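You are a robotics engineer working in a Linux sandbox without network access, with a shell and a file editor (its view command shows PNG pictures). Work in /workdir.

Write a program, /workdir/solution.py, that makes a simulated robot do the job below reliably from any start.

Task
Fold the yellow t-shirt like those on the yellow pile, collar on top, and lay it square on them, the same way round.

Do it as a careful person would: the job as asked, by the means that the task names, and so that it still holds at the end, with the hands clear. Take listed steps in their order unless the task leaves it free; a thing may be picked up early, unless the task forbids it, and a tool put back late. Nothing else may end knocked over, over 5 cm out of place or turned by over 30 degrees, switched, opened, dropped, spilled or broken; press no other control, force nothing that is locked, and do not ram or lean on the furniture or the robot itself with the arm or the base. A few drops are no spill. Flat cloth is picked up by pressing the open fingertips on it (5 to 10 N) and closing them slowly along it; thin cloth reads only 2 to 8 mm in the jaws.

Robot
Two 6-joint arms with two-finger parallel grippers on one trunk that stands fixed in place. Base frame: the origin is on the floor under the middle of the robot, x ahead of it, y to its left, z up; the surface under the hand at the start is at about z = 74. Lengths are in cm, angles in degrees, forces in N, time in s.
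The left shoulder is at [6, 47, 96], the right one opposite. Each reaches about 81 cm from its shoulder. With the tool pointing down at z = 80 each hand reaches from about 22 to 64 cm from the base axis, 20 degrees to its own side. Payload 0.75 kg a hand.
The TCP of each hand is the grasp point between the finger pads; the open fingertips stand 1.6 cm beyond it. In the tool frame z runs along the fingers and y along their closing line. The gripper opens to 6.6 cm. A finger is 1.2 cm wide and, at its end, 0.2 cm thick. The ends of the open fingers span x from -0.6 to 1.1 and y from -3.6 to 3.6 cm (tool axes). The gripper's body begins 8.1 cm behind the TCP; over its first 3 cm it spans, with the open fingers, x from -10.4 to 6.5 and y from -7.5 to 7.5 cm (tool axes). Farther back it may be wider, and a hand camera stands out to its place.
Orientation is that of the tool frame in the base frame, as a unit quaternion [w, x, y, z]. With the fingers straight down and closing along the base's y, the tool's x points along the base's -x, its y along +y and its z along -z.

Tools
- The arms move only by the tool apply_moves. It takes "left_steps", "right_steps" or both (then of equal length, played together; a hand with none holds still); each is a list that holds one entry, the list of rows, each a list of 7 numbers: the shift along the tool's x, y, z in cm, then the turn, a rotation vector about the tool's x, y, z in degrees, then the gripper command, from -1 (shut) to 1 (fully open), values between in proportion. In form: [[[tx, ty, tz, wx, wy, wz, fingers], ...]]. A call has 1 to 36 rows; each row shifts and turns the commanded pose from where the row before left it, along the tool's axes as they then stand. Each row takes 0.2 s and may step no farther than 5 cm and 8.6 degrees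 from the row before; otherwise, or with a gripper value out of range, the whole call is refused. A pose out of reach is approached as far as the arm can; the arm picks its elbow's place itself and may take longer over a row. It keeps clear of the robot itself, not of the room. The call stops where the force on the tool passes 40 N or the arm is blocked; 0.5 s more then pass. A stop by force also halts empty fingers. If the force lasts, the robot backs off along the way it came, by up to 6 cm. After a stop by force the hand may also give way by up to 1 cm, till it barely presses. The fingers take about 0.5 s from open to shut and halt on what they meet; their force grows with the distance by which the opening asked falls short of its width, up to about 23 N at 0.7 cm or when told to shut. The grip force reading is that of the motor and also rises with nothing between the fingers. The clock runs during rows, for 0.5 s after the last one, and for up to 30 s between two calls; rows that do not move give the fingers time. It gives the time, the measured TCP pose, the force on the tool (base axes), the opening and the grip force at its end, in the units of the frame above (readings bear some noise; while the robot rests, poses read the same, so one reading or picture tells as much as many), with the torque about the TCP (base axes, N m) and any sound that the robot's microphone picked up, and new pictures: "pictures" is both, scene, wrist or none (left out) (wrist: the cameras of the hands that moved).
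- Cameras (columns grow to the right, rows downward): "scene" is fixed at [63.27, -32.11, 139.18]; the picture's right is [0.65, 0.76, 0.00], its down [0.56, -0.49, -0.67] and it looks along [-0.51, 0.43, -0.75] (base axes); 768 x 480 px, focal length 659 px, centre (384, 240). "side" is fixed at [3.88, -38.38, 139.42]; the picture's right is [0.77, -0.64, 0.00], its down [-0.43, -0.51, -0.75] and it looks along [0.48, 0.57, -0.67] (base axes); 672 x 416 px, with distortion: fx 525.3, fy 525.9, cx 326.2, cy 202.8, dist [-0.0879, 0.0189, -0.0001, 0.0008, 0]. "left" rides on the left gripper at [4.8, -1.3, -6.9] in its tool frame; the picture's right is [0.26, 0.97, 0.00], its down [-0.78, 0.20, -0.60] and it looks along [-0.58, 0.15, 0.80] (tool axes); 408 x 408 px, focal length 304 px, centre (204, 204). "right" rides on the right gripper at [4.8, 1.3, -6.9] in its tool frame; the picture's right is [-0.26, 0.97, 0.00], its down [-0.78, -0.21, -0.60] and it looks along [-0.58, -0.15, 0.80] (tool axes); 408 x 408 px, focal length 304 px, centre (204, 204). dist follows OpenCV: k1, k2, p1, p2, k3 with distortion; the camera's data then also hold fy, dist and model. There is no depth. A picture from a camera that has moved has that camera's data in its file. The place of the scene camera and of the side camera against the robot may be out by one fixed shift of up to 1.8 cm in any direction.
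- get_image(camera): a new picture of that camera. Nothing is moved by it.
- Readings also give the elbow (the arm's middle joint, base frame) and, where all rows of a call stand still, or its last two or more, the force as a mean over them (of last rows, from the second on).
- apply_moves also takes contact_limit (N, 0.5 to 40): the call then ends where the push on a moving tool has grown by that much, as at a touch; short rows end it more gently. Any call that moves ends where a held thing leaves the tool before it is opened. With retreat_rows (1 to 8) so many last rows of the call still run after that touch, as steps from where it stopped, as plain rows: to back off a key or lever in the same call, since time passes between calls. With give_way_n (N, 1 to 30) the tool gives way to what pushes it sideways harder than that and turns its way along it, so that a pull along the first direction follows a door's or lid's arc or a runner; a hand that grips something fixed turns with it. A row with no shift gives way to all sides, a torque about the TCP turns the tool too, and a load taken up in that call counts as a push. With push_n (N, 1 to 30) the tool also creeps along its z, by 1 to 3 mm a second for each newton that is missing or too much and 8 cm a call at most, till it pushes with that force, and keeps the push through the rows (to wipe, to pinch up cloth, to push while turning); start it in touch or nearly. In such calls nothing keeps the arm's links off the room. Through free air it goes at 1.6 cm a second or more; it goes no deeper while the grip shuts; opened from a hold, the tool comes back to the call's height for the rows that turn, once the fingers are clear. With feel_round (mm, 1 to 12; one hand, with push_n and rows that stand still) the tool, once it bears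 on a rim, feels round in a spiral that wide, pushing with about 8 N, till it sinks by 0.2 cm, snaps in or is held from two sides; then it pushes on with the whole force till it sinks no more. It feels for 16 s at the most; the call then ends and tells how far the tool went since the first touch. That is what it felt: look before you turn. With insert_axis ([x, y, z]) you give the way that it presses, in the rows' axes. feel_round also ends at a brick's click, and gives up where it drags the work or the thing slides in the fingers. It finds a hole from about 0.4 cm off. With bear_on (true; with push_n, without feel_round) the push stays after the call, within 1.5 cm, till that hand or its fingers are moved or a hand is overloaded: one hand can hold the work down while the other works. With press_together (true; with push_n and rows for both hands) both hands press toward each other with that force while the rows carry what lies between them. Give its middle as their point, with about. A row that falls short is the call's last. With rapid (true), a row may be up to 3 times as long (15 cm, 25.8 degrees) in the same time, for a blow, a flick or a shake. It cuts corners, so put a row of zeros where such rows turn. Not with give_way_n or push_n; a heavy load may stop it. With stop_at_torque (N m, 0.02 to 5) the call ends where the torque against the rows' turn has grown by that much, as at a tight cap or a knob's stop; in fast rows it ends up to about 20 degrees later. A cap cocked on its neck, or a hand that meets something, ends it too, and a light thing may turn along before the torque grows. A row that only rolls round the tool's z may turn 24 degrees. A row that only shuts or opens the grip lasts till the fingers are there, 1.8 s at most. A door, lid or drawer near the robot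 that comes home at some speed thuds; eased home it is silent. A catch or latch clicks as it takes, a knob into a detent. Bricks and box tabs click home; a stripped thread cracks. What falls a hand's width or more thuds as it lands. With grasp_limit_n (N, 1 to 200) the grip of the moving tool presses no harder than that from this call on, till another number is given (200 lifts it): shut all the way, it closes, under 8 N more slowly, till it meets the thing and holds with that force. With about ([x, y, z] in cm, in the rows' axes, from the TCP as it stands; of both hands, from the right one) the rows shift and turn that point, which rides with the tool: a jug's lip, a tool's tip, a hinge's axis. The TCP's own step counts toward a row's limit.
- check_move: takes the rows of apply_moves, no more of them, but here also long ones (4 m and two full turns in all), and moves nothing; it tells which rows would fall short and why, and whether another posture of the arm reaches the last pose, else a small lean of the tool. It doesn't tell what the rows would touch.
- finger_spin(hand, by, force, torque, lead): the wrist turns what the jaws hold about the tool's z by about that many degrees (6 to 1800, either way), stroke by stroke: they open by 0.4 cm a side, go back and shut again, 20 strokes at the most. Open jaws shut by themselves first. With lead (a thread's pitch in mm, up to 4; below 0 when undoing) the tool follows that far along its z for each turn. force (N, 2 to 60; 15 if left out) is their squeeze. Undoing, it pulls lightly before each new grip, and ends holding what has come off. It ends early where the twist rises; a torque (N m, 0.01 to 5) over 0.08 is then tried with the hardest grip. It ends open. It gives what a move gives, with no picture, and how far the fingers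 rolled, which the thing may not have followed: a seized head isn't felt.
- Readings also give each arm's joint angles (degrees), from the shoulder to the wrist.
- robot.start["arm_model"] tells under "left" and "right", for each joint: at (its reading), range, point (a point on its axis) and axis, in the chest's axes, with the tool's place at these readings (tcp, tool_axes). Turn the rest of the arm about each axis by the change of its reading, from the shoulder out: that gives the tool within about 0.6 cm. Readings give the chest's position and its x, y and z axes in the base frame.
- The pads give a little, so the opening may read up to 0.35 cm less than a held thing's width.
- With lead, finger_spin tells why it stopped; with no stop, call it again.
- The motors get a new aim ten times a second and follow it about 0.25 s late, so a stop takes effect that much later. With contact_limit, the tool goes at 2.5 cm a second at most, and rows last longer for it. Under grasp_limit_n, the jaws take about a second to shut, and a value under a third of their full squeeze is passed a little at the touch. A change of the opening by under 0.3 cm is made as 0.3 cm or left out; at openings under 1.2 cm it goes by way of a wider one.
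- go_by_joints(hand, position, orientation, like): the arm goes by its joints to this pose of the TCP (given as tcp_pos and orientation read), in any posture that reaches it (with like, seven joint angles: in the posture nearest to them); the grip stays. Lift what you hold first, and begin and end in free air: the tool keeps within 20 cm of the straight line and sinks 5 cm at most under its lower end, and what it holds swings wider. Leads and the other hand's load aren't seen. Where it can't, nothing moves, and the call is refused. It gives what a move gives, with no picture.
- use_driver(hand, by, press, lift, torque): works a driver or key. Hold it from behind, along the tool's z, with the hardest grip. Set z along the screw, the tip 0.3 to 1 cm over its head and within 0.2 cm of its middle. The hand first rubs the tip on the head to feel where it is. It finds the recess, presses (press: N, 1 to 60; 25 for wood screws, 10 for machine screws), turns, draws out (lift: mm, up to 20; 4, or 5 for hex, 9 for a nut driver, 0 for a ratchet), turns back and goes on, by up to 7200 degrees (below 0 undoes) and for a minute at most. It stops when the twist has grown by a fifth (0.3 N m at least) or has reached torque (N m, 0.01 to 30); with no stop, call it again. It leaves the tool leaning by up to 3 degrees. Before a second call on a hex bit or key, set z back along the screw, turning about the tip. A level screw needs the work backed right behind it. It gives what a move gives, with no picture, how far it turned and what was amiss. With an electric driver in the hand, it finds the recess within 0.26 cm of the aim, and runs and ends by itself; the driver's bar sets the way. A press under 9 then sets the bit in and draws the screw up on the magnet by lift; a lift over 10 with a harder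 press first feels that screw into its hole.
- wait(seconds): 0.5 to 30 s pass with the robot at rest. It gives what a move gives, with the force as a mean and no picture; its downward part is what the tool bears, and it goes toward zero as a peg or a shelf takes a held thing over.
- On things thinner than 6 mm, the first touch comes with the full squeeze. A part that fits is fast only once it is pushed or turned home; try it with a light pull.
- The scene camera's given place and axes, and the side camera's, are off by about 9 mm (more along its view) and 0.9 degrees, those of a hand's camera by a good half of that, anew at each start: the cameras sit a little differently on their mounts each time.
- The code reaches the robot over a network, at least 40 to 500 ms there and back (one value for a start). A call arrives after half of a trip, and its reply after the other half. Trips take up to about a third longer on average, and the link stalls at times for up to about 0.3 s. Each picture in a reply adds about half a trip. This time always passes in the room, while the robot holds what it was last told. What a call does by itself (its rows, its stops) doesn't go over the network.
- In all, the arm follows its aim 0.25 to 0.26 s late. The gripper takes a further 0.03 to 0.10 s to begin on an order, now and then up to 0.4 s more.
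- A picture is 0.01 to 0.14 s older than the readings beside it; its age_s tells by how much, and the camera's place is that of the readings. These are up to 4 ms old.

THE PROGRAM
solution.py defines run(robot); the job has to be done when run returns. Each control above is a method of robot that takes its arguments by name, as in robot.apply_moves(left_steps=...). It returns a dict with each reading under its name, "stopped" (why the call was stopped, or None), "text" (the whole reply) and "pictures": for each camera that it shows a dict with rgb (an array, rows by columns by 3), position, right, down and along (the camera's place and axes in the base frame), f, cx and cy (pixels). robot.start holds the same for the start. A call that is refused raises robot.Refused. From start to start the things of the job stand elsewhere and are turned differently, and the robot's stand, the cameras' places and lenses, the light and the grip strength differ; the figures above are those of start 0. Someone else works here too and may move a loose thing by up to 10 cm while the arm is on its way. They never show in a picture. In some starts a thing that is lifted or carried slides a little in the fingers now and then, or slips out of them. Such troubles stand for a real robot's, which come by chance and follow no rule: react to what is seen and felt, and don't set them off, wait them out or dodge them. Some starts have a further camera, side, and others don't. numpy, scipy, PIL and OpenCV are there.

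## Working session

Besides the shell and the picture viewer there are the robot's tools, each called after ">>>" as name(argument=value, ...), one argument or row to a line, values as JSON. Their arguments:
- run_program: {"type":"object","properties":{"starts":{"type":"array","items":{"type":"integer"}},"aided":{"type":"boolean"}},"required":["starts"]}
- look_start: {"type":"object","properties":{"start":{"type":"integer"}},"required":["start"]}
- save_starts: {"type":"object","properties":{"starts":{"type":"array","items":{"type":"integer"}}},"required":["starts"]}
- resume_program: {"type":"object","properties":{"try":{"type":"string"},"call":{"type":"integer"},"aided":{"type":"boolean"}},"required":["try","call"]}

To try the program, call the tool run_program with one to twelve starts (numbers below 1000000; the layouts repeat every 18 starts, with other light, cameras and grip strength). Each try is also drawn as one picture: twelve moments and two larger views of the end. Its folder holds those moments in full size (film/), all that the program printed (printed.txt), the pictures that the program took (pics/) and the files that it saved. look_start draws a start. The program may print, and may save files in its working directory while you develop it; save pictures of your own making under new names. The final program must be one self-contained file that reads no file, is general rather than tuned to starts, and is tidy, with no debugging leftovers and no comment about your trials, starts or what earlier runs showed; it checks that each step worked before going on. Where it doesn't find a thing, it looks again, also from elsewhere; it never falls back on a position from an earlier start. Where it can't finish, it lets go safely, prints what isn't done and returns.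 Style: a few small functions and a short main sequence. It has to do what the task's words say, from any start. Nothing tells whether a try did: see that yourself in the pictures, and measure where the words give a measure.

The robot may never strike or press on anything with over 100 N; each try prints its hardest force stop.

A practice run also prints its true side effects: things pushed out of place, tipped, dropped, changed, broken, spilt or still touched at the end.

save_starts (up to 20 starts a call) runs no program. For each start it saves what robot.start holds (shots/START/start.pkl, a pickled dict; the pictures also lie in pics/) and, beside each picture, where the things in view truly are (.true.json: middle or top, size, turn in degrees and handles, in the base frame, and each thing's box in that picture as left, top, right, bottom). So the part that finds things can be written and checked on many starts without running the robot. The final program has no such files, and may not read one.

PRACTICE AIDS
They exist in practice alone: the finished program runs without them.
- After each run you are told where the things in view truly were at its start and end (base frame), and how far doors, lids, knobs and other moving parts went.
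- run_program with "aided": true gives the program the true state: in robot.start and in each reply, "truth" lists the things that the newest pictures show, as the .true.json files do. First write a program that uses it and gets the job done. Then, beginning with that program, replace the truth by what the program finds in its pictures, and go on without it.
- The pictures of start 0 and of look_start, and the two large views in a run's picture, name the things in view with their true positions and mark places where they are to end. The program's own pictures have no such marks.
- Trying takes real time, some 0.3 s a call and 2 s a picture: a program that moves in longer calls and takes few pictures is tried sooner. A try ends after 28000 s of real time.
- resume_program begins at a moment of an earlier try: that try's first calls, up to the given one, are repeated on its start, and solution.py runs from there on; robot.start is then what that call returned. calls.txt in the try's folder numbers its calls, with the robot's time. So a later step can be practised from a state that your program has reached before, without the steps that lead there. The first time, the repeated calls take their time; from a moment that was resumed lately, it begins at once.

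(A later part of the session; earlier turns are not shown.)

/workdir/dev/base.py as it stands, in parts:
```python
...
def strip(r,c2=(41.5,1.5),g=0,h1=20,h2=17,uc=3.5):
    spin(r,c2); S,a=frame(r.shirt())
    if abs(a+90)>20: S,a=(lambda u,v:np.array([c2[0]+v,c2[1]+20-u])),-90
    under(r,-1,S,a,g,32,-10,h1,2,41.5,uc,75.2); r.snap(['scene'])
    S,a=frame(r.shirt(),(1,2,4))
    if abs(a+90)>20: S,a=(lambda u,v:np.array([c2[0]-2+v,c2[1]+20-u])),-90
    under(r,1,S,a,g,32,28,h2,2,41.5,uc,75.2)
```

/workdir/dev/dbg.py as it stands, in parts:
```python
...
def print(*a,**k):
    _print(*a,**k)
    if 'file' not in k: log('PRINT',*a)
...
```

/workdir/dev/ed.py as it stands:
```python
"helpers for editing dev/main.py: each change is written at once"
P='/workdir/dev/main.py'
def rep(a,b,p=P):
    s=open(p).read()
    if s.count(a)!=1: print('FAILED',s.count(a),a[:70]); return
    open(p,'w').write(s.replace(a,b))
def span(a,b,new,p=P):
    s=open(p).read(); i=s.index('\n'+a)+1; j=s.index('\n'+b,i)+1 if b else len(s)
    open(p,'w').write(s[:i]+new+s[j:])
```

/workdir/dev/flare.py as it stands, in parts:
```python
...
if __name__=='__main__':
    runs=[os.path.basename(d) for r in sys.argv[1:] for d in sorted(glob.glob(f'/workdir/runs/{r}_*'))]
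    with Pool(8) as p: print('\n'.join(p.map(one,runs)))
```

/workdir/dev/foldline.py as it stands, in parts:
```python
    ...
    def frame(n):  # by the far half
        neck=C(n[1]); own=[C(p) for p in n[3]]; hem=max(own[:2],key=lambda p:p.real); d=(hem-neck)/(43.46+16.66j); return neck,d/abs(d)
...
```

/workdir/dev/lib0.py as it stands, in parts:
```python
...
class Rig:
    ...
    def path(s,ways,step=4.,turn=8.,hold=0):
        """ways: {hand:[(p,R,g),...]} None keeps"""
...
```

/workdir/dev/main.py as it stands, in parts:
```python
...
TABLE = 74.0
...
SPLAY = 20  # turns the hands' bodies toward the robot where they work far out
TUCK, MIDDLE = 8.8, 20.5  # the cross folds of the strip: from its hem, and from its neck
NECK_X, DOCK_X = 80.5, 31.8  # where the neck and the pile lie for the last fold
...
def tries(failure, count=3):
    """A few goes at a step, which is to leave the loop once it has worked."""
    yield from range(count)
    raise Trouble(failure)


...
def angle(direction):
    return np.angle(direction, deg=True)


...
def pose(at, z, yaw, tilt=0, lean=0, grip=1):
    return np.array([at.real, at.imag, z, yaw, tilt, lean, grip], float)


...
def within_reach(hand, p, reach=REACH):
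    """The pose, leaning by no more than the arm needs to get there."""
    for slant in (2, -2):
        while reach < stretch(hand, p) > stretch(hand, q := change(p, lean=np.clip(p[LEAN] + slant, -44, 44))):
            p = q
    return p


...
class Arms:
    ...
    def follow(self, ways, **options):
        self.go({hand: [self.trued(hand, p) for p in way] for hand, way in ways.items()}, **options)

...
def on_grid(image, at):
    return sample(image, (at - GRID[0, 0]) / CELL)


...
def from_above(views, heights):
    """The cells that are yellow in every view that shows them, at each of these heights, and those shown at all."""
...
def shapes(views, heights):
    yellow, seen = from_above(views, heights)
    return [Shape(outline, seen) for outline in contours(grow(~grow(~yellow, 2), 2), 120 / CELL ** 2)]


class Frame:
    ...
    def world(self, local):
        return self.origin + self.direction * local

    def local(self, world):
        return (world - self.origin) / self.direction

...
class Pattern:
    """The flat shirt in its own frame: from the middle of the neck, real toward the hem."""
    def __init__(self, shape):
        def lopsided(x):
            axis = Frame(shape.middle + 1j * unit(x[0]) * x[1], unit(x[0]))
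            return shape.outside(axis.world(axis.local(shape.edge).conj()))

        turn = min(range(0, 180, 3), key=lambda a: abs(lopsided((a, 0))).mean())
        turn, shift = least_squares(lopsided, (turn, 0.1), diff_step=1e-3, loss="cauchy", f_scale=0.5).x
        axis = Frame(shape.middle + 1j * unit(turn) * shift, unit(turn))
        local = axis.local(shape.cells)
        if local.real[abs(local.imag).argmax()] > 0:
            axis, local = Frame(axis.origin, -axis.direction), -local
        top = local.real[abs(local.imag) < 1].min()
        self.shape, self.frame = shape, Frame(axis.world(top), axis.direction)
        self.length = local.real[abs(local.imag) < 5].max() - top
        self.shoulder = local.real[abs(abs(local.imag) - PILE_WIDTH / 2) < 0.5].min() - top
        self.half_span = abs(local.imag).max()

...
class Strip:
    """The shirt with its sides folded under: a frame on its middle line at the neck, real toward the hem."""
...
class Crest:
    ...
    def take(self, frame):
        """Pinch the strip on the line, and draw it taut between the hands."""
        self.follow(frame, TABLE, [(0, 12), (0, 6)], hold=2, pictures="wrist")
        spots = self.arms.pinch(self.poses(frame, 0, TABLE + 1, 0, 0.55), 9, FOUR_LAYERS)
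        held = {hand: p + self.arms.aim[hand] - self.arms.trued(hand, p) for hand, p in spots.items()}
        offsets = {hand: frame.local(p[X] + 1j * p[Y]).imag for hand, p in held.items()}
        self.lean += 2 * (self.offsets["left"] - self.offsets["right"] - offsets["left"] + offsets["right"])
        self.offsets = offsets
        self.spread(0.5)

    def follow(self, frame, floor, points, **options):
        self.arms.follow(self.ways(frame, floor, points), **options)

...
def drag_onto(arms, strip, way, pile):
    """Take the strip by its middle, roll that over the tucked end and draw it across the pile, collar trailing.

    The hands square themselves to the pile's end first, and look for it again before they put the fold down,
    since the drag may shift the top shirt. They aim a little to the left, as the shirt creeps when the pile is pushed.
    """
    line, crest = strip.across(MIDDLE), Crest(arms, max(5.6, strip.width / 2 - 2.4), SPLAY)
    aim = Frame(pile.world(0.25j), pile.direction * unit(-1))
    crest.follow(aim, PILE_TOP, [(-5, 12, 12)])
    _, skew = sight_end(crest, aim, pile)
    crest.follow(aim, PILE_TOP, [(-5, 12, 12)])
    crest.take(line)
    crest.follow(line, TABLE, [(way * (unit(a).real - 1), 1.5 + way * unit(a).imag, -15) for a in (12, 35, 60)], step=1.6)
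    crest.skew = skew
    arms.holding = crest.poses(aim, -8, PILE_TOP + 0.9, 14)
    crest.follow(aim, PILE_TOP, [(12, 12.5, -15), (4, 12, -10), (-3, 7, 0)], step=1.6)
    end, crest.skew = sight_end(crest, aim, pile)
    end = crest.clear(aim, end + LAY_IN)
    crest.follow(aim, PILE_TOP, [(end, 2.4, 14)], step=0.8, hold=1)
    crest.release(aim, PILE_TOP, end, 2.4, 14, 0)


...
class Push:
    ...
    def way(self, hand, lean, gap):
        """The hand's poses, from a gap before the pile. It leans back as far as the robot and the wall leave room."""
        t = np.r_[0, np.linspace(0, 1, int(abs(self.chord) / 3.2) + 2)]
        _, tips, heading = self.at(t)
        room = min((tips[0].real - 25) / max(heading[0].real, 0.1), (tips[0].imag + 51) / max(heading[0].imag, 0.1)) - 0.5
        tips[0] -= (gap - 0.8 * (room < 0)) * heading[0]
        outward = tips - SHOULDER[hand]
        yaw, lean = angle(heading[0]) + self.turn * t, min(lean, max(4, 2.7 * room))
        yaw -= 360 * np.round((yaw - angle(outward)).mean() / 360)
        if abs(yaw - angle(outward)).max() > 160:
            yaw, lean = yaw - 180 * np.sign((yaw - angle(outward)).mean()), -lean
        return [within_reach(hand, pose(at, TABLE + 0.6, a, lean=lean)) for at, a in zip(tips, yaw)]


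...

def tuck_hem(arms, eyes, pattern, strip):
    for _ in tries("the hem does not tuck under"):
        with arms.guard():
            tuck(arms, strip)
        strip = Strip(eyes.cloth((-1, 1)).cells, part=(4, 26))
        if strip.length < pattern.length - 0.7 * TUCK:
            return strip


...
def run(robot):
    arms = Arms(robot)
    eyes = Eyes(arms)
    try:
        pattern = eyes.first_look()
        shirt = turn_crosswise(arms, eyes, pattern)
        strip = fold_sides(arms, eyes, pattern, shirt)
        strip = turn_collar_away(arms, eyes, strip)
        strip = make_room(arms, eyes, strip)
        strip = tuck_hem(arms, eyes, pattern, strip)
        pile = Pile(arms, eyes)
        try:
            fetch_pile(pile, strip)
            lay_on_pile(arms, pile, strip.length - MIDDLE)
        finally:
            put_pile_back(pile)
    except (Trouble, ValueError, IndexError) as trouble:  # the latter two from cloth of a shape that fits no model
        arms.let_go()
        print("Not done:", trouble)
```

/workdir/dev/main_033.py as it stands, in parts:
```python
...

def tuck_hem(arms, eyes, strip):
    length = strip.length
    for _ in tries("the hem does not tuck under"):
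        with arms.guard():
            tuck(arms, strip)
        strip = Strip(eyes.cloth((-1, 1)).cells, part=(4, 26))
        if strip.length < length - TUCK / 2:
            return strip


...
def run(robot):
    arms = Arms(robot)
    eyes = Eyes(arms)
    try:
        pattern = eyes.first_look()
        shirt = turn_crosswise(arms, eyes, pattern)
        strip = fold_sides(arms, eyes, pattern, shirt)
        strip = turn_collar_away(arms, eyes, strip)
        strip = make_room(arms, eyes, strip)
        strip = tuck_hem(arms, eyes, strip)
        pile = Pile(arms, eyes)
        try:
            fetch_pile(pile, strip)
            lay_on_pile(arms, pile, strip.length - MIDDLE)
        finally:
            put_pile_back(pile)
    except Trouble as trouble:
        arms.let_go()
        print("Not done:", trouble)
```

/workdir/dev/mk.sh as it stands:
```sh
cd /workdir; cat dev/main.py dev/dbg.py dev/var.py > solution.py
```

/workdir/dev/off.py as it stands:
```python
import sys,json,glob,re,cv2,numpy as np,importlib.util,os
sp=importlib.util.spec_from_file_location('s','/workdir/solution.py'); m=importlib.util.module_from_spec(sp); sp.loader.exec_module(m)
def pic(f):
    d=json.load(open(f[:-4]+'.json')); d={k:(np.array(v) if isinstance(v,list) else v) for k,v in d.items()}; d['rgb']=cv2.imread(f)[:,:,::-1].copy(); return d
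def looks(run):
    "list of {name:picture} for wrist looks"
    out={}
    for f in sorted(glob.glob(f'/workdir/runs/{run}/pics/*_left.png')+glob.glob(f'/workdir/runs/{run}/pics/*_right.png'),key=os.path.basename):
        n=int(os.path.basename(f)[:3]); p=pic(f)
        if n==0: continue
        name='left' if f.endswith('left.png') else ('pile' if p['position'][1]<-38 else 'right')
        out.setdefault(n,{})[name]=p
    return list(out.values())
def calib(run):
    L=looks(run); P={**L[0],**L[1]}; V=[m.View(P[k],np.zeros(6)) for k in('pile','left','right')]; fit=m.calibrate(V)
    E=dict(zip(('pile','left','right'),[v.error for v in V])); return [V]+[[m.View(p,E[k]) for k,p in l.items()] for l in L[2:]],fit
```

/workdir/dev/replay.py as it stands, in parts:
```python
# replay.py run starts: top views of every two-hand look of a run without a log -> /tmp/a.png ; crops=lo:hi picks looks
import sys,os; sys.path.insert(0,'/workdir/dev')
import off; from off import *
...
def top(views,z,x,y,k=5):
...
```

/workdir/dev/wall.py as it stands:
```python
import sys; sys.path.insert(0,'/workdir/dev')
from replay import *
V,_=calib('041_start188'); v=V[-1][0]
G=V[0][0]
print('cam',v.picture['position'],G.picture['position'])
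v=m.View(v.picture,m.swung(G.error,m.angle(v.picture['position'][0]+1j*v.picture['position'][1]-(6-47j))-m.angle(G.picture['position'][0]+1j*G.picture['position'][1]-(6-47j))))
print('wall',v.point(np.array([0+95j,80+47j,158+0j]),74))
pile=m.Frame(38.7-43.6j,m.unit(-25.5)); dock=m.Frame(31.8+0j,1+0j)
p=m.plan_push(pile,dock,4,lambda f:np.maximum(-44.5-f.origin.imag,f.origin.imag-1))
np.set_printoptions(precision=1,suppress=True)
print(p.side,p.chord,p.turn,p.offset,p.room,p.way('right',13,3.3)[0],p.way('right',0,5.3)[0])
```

View /tmp/b.png

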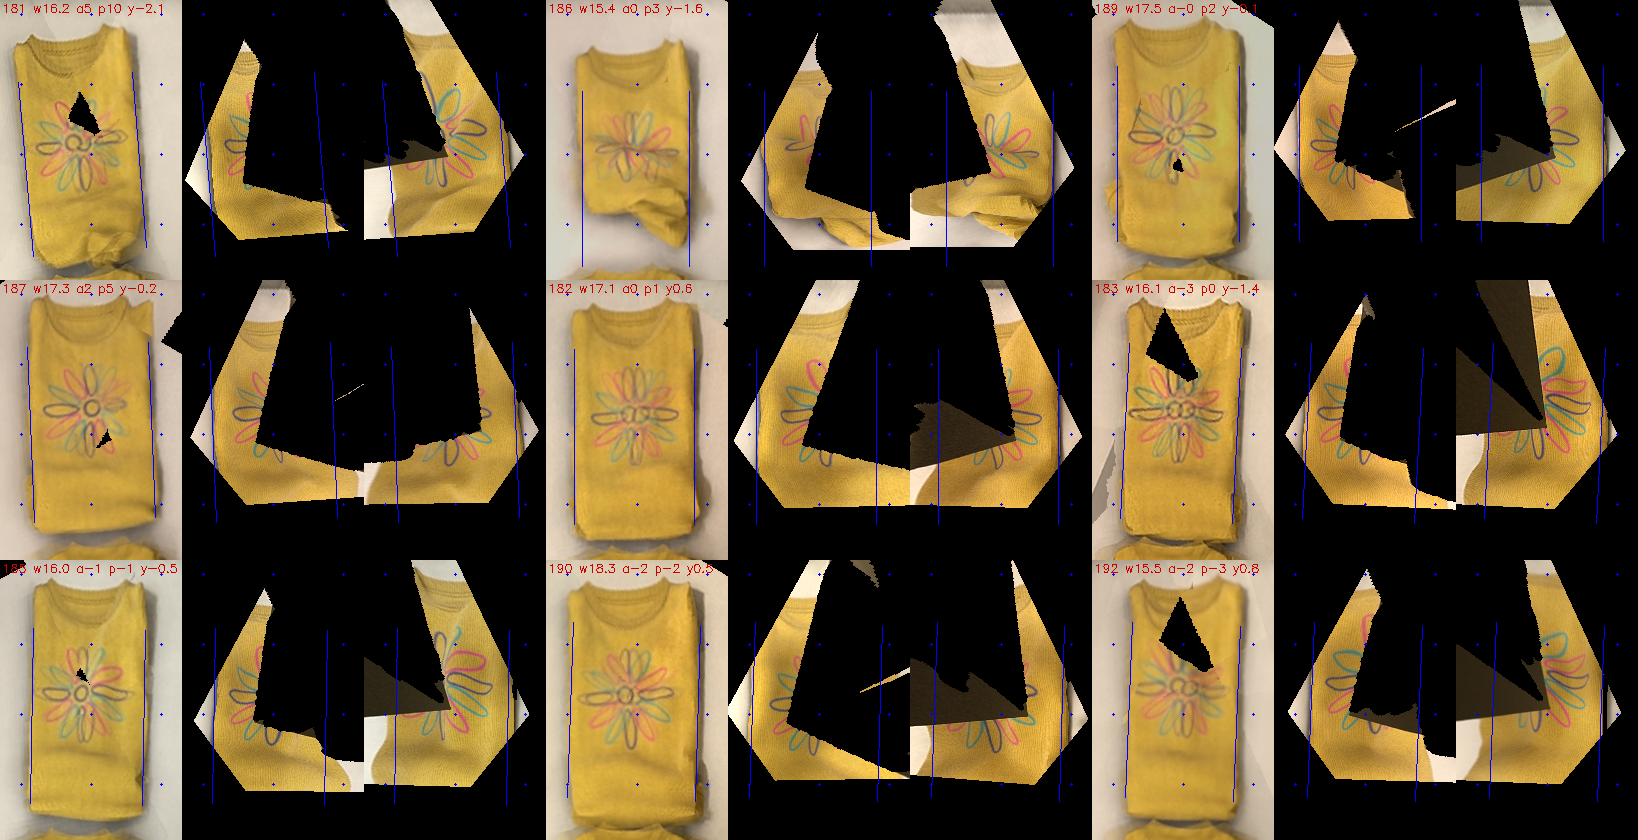

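```bash
cd /workdir && cat > dev/hems.py <<'E'
import sys; sys.path.insert(0,'/workdir/dev')
from replay import *
from multiprocessing import Pool
def one(run):
    V,_=calib(run); two=[v for v in V[1:] if len(v)==2]
    high=[v for v in two if v[0].picture['position'][2]>100]
    k=next(i for i,v in enumerate(high) if i>2 and abs(m.on_grid(m.from_above(v,[74.6])[0].astype(float),np.array([45-18j,45+18j]))).sum()==0)
    ims=[top(high[k+j],74.6,x,(-12,12),6.4) for j,x in ((1,(24,42)),(3,(35,53)),(5,(41,59)))]
    cv2.putText(ims[0],run[:3]+' '+run[-3:],(2,12),0,.45,(0,0,200),1); return np.vstack([i[:115,:153] for i in ims])
runs=[os.path.basename(d) for r in ('039','040','041') for d in sorted(glob.glob(f'/workdir/runs/{r}_*'))]
def safe(r):
    try: return one(r)
    except Exception as e: return np.zeros((345,153,3),np.uint8)
with Pool(2) as p: R=p.map(safe,runs)
cv2.imwrite('/tmp/a.png',np.vstack([np.hstack(R[i:i+12]) for i in (0,12,24)]))
E
OMP_NUM_THREADS=1 timeout 100 python3 dev/hems.py
```

```text
(no output)
```

View /tmp/a.png

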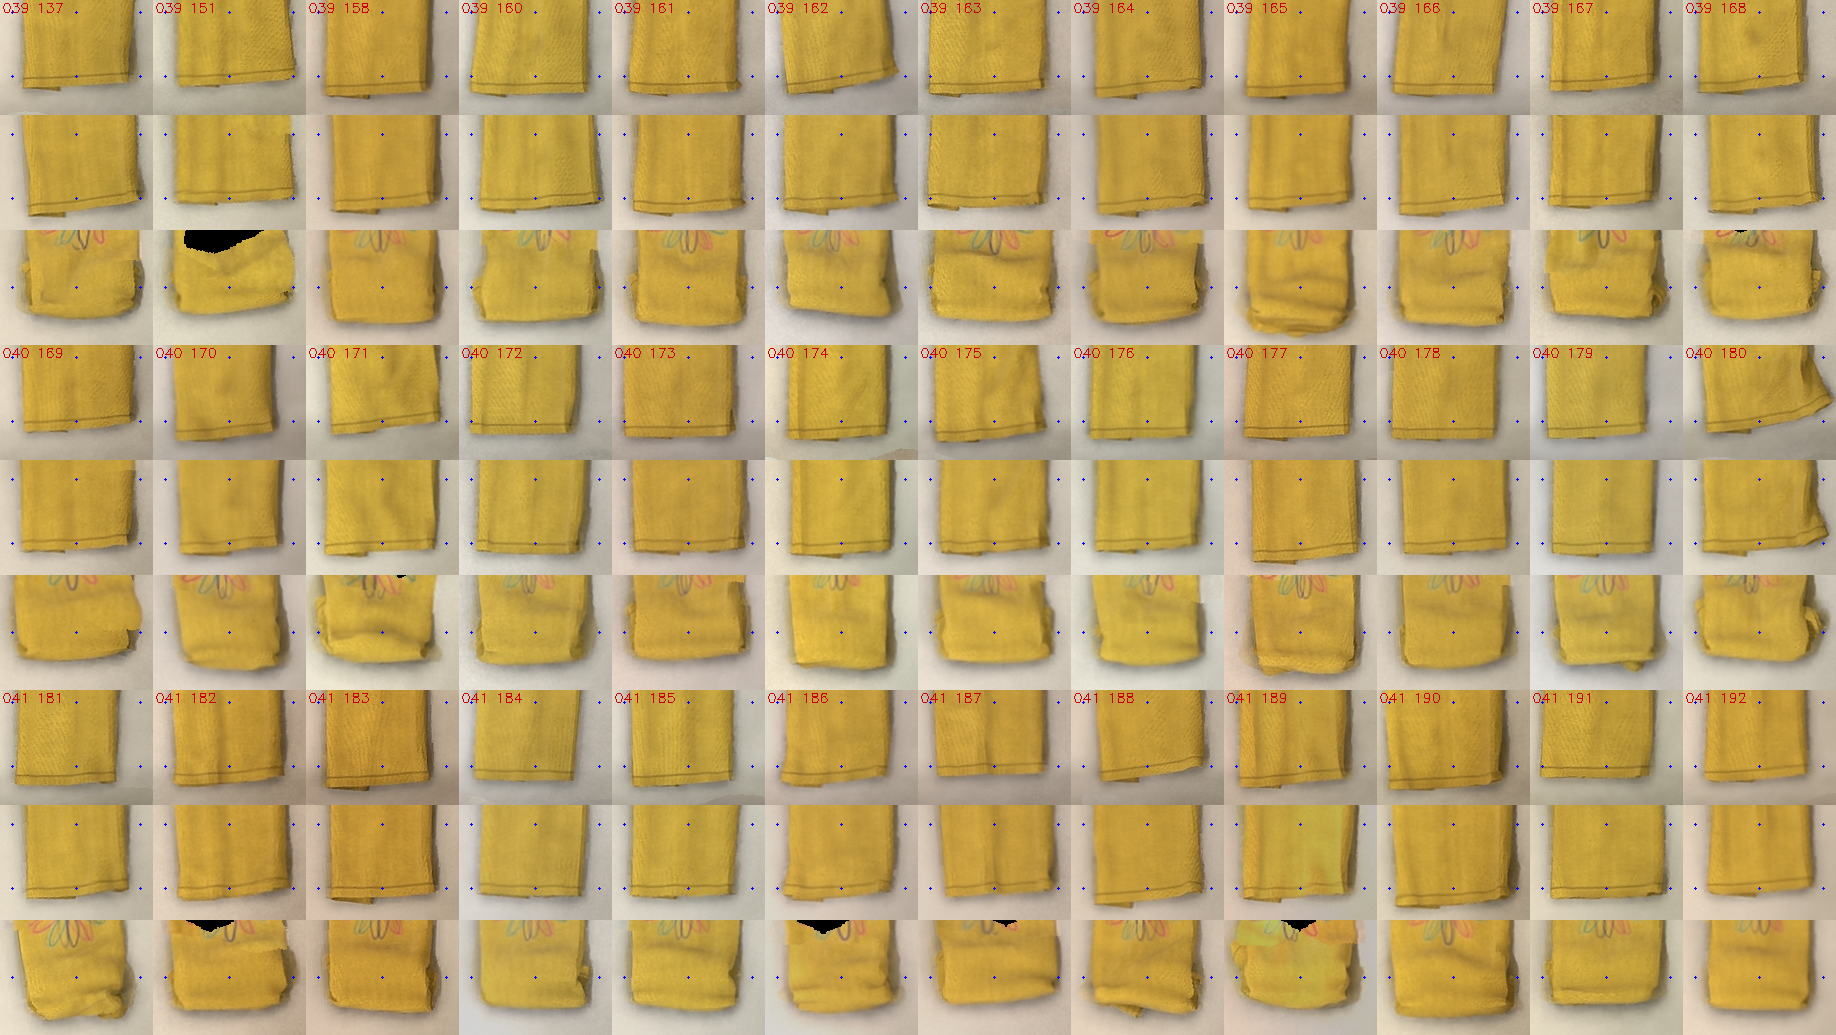

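```bash
cd /workdir && python3 - <<'E'
import sys; sys.path.insert(0,'/workdir/dev')
from ed import *
rep('''        self.follow(frame, TABLE, [(0, 12), (0, 6)], hold=2, pictures="wrist")
''','')
rep("TUCK, MIDDLE = 8.8, 20.5","TUCK, MIDDLE = 9.0, 20.5")
rep('''        """The hand's poses, from a gap before the pile. It leans back as far as the robot and the wall leave room."""
''','''        """The hand's poses, from a gap before the pile.

        It leans back as far as the robot and the wall leave room, and comes down leaning forward close to the wall.
        """
''')
rep('''        yaw, lean = angle(heading[0]) + self.turn * t, min(lean, max(4, 2.7 * room))
''','''        yaw, leans = angle(heading[0]) + self.turn * t, np.full(t.shape, min(lean, max(4, 2.7 * room)), float)
        leans[0] -= 5.5 * np.clip(-54.3 - tips[0].imag, 0, gap - 1.3) * max(0, heading[0].imag)
''')
rep('''            yaw, lean = yaw - 180 * np.sign((yaw - angle(outward)).mean()), -lean
        return [within_reach(hand, pose(at, TABLE + 0.6, a, lean=lean)) for at, a in zip(tips, yaw)]
''','''            yaw, leans = yaw - 180 * np.sign((yaw - angle(outward)).mean()), -leans
        return [within_reach(hand, pose(at, TABLE + 0.6, a, lean=b)) for at, a, b in zip(tips, yaw, leans)]
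''')
E
cat > dev/s186.py <<'E'
import sys; sys.path.insert(0,'/workdir/dev')
from replay import *
rows=[]
for s in ('186','189'):
    V,_=calib('041_start'+s); two=[v for v in V[1:] if len(v)==2]
    pat=m.Pattern(max(m.shapes(V[0][1:],[74.3]),key=lambda s:s.area)); print('pattern',pat.length)
    ims=[]
    for i,v in enumerate(two):
        if i<5 or v[0].picture['position'][2]<100: continue
        im=top(v,74.6,(18,88),(-18,18),4); cv2.putText(im,f'{s} {i}',(2,12),0,.45,(0,0,200),1); ims.append(im)
    for i in (8,):
        sh=max([x for x in m.shapes(two[i]+two[i+1],[74.6]) if abs(x.middle.imag)<25],key=lambda x:x.area); st=m.Strip(sh.cells,part=(4,26)); print(s,i,st.length,st.width,st.frame.origin)
    r=np.hstack(ims)[:,:1900]; rows.append(np.pad(r,((0,0),(0,1900-r.shape[1]),(0,0))))
cv2.imwrite('/tmp/a.png',np.vstack(rows))
E
timeout 60 python3 dev/s186.py; timeout 30 python3 dev/wall.py | tail -1
```

```text
pattern 38.83387798006281
186 8 32.888130322623255 15.496970269109504 (77.55188474870018-0.5047660311958411j)
pattern 43.48112813772832
189 8 32.750288016322834 17.500104702506533 (78.25013755022833+0.5625196353235843j)
(6.123233995736766e-17+1j) (23.946245236510617+0.4987847098568637j) 54.099999999999994 -4.928550985006818 5.949999999999999 [ 38.  -56.5  74.6  64.5   0.   -5.9   1. ] [ 37.1 -58.3  74.6  64.5   0.  -19.9   1. ]
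```

View /tmp/a.png

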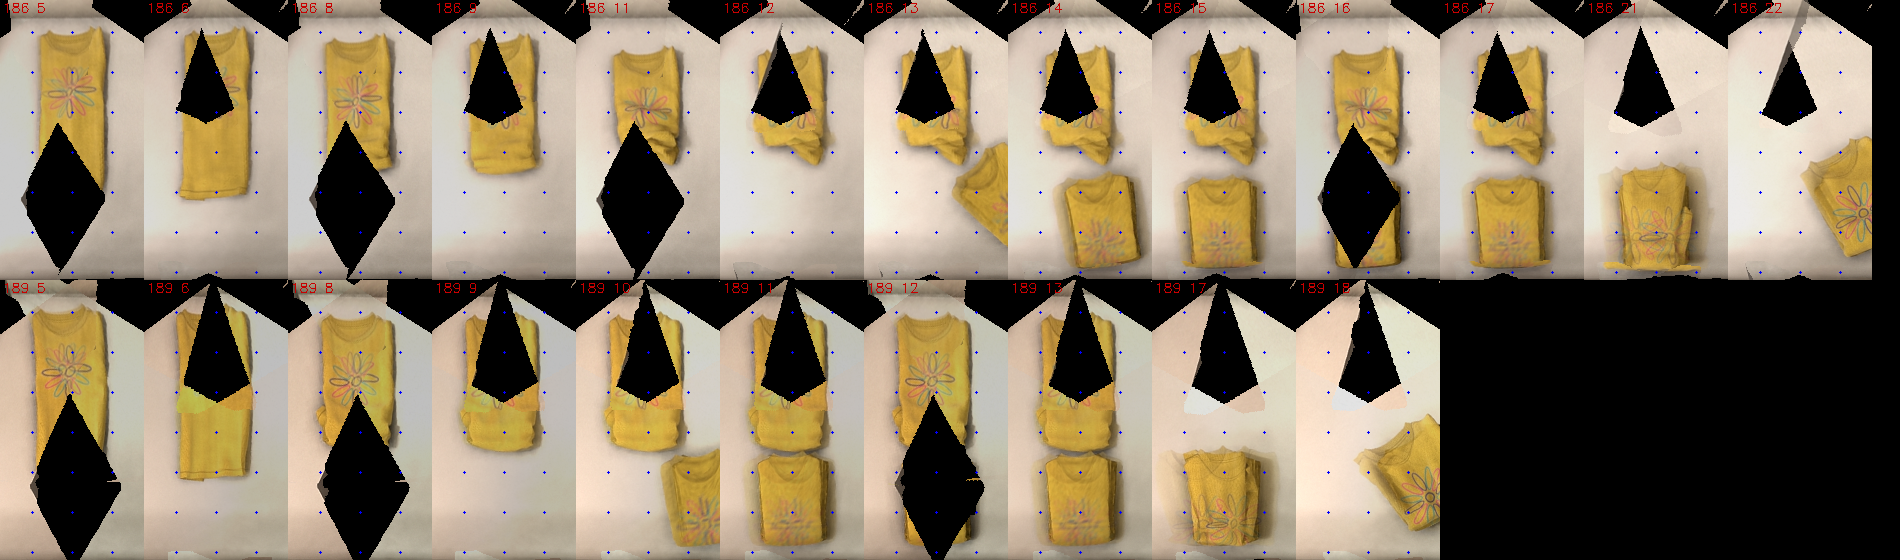

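```bash
cd /workdir && python3 - <<'E'
import sys; sys.path.insert(0,'/workdir/dev')
from ed import *
rep("self.length = local.real[abs(local.imag) < 5].max() - top","self.length = local.real[abs(local.imag) < 12].max() - top")
rep('''def tuck_hem(arms, eyes, pattern, strip):
    for _ in tries("the hem does not tuck under"):
''','''def tuck_hem(arms, eyes, strip):
    full_length = strip.length
    for _ in tries("the hem does not tuck under"):
''')
rep("if strip.length < pattern.length - 0.7 * TUCK:","if strip.length < full_length - 0.55 * TUCK:")
rep("strip = tuck_hem(arms, eyes, pattern, strip)","strip = tuck_hem(arms, eyes, strip)")
E
cat > dev/plen.py <<'E'
import sys; sys.path.insert(0,'/workdir/dev')
from replay import *
from multiprocessing import Pool
def one(s):
    V,fit=calib('041_start%d'%s); sh=max(m.shapes(V[0][1:],[74.3]),key=lambda s:s.area); p=m.Pattern(sh); L=p.frame.local(sh.cells)
    two=[v for v in V[1:] if len(v)==2]; high=[v for v in two if v[0].picture['position'][2]>100]
    k=next(i for i,v in enumerate(high) if i>2 and abs(m.on_grid(m.from_above(v,[74.6])[0].astype(float),np.array([45-18j,45+18j]))).sum()==0)
    ln=lambda j,part:m.Strip(max([x for x in m.shapes(high[k+j]+high[k+j+1],[74.6]) if abs(x.middle.imag)<25],key=lambda x:x.area).cells,part=part).length
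    if s==186: cv2.imwrite('/tmp/a.png',np.hstack([top(V[0][1:],74.3,(14,74),(-32,32),5),cv2.cvtColor(sh.mask.T[::-1,::-1].astype(np.uint8)[28:328]*255,cv2.COLOR_GRAY2BGR)]))
    return '%d fit %.1f len %.1f old %.1f neck %.1f %.1f shoulder %.1f span %.1f strip %.1f -> %.1f'%(s,fit,p.length,L.real[abs(L.imag)<5].max(),p.frame.origin.real,p.frame.origin.imag,p.shoulder,p.half_span,ln(2,(15,42)),ln(4,(4,26)))
with Pool(2) as p: print('\n'.join(p.map(one,range(181,193))))
E
OMP_NUM_THREADS=1 timeout 100 python3 dev/plen.py
```

```text
181 fit 0.5 len 42.9 old 42.9 neck 21.7 1.4 shoulder 0.7 span 25.5 strip 40.7 -> 32.2
182 fit 0.5 len 43.6 old 41.0 neck 20.9 0.7 shoulder 0.6 span 25.6 strip 40.7 -> 32.5
183 fit 0.5 len 43.6 old 43.6 neck 21.5 -4.1 shoulder 0.8 span 25.8 strip 41.0 -> 33.3
184 fit 0.4 len 43.2 old 43.1 neck 27.0 -9.0 shoulder 0.6 span 25.5 strip 40.4 -> 32.1
185 fit 0.5 len 43.4 old 43.4 neck 21.7 0.8 shoulder 0.7 span 25.6 strip 40.9 -> 32.3
186 fit 0.5 len 42.8 old 38.8 neck 21.9 0.7 shoulder 0.5 span 25.3 strip 40.6 -> 32.9
187 fit 0.4 len 43.6 old 43.4 neck 21.7 1.0 shoulder 0.6 span 25.7 strip 40.0 -> 32.0
188 fit 0.5 len 43.6 old 43.6 neck 21.7 -0.0 shoulder 0.7 span 25.8 strip 41.0 -> 34.0
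189 fit 0.4 len 43.5 old 43.5 neck 21.5 1.2 shoulder 0.5 span 25.7 strip 41.8 -> 32.8
190 fit 0.5 len 44.1 old 44.1 neck 21.4 1.2 shoulder 0.5 span 26.0 strip 42.5 -> 34.3
191 fit 0.5 len 43.9 old 43.9 neck 27.0 -9.2 shoulder 0.6 span 26.0 strip 40.5 -> 31.8
192 fit 0.5 len 42.7 old 42.7 neck 22.0 0.6 shoulder 0.3 span 25.4 strip 40.7 -> 33.1
```

View /tmp/a.png

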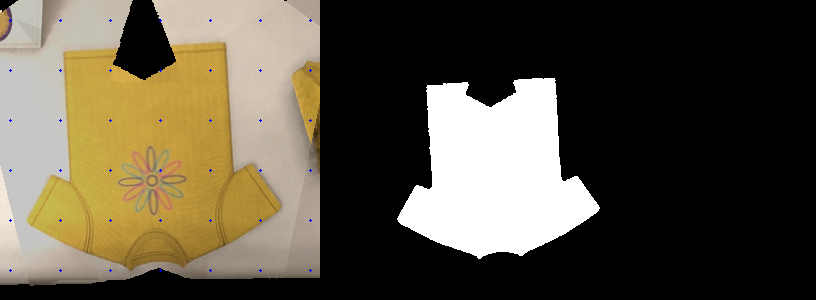

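```bash
cd /workdir && python3 - <<'E'
import sys; sys.path.insert(0,'/workdir/dev')
from ed import *
rep("pile.world(0.25j)","pile.world(0.5j)")
E
sh dev/mk.sh; timeout 120 python3 dev/dry2.py 0 3 2>&1 | tail -5; cp dev/main.py solution.py; cp dev/main.py dev/main_042.py; echo; diff dev/main_040.py solution.py; python3 -m pyflakes solution.py 2>&1 | head
```

```text
== 0 37.2 -45.5 33  32-17/-6(c9)  31-0/2(c6)  30-19/-1(c7)  36-46/27(c8)  5s
== 3 44.6 -45.1 -23  44-48/-17(c6)  41-33/30(c11)  32-11/8(c7)  32/1(c7)  35-15/30(c7)  45-35/22(c6)  46-45/-13(c10)  8s|
29c29
< TUCK, MIDDLE = 8.8, 20.5  # the cross folds of the strip: from its hem, and from its neck
---
> TUCK, MIDDLE = 9.0, 20.5  # the cross folds of the strip: from its hem, and from its neck
460c460
<         self.length = local.real[abs(local.imag) < 5].max() - top
---
>         self.length = local.real[abs(local.imag) < 12].max() - top
604,605c604,608
< def turn_cloth(arms, shirt, goal, spots, z, depth):
<     """Slide the cloth by two of its own points from one frame to another, keeping it taut between them."""
---
> def turn_cloth(arms, shirt, goal, spots, z, depth, straddle=False):
>     """Slide the cloth by two of its own points from one frame to another, keeping it taut between them.
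> 
>     To straddle is to set one finger on each folded side, which a hand can do where it need not lean.
>     """
616c619,620
<         yaw = easy_yaw(hand, angle(outward[far]) + twist[6]) - twist[6]
---
>         heading = frames[far].direction if straddle and abs(outward[far]) < REACH else outward[far]
>         yaw = easy_yaw(hand, angle(heading) + twist[6]) - twist[6]
729c733
<     aim = Frame(pile.world(0.65j), pile.direction * unit(-1))
---
>     aim = Frame(pile.world(0.5j), pile.direction * unit(-1))
788c792,795
<         """The hand's poses, from a gap before the pile. It leans back as far as the robot and the wall leave room."""
---
>         """The hand's poses, from a gap before the pile.
> 
>         It leans back as far as the robot and the wall leave room, and comes down leaning forward close to the wall.
>         """
794c801,802
<         yaw, lean = angle(heading[0]) + self.turn * t, min(lean, max(4, 2.7 * room))
---
>         yaw, leans = angle(heading[0]) + self.turn * t, np.full(t.shape, min(lean, max(4, 2.7 * room)), float)
>         leans[0] -= 5.5 * np.clip(-54.3 - tips[0].imag, 0, gap - 1.3) * max(0, heading[0].imag)
797,798c805,806
<             yaw, lean = yaw - 180 * np.sign((yaw - angle(outward)).mean()), -lean
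<         return [within_reach(hand, pose(at, TABLE + 0.6, a, lean=lean)) for at, a in zip(tips, yaw)]
---
>             yaw, leans = yaw - 180 * np.sign((yaw - angle(outward)).mean()), -leans
>         return [within_reach(hand, pose(at, TABLE + 0.6, a, lean=b)) for at, a, b in zip(tips, yaw, leans)]
915c923
<             turn_cloth(arms, strip.frame, goal, (10 + 0.5j, 36 - 1j), TABLE - 0.05, 0.6)
---
>             turn_cloth(arms, strip.frame, goal, (10 + 0.5j, 36 - 0.5j), TABLE - 0.05, 0.6, straddle=True)
930c938,939
< def tuck_hem(arms, eyes, pattern, strip):
---
> def tuck_hem(arms, eyes, strip):
>     full_length = strip.length
935c944
<         if strip.length < pattern.length - 0.7 * TUCK:
---
>         if strip.length < full_length - 0.55 * TUCK:
990c999
<         strip = tuck_hem(arms, eyes, pattern, strip)
---
>         strip = tuck_hem(arms, eyes, strip)
python3.13: No module named pyflakes
```

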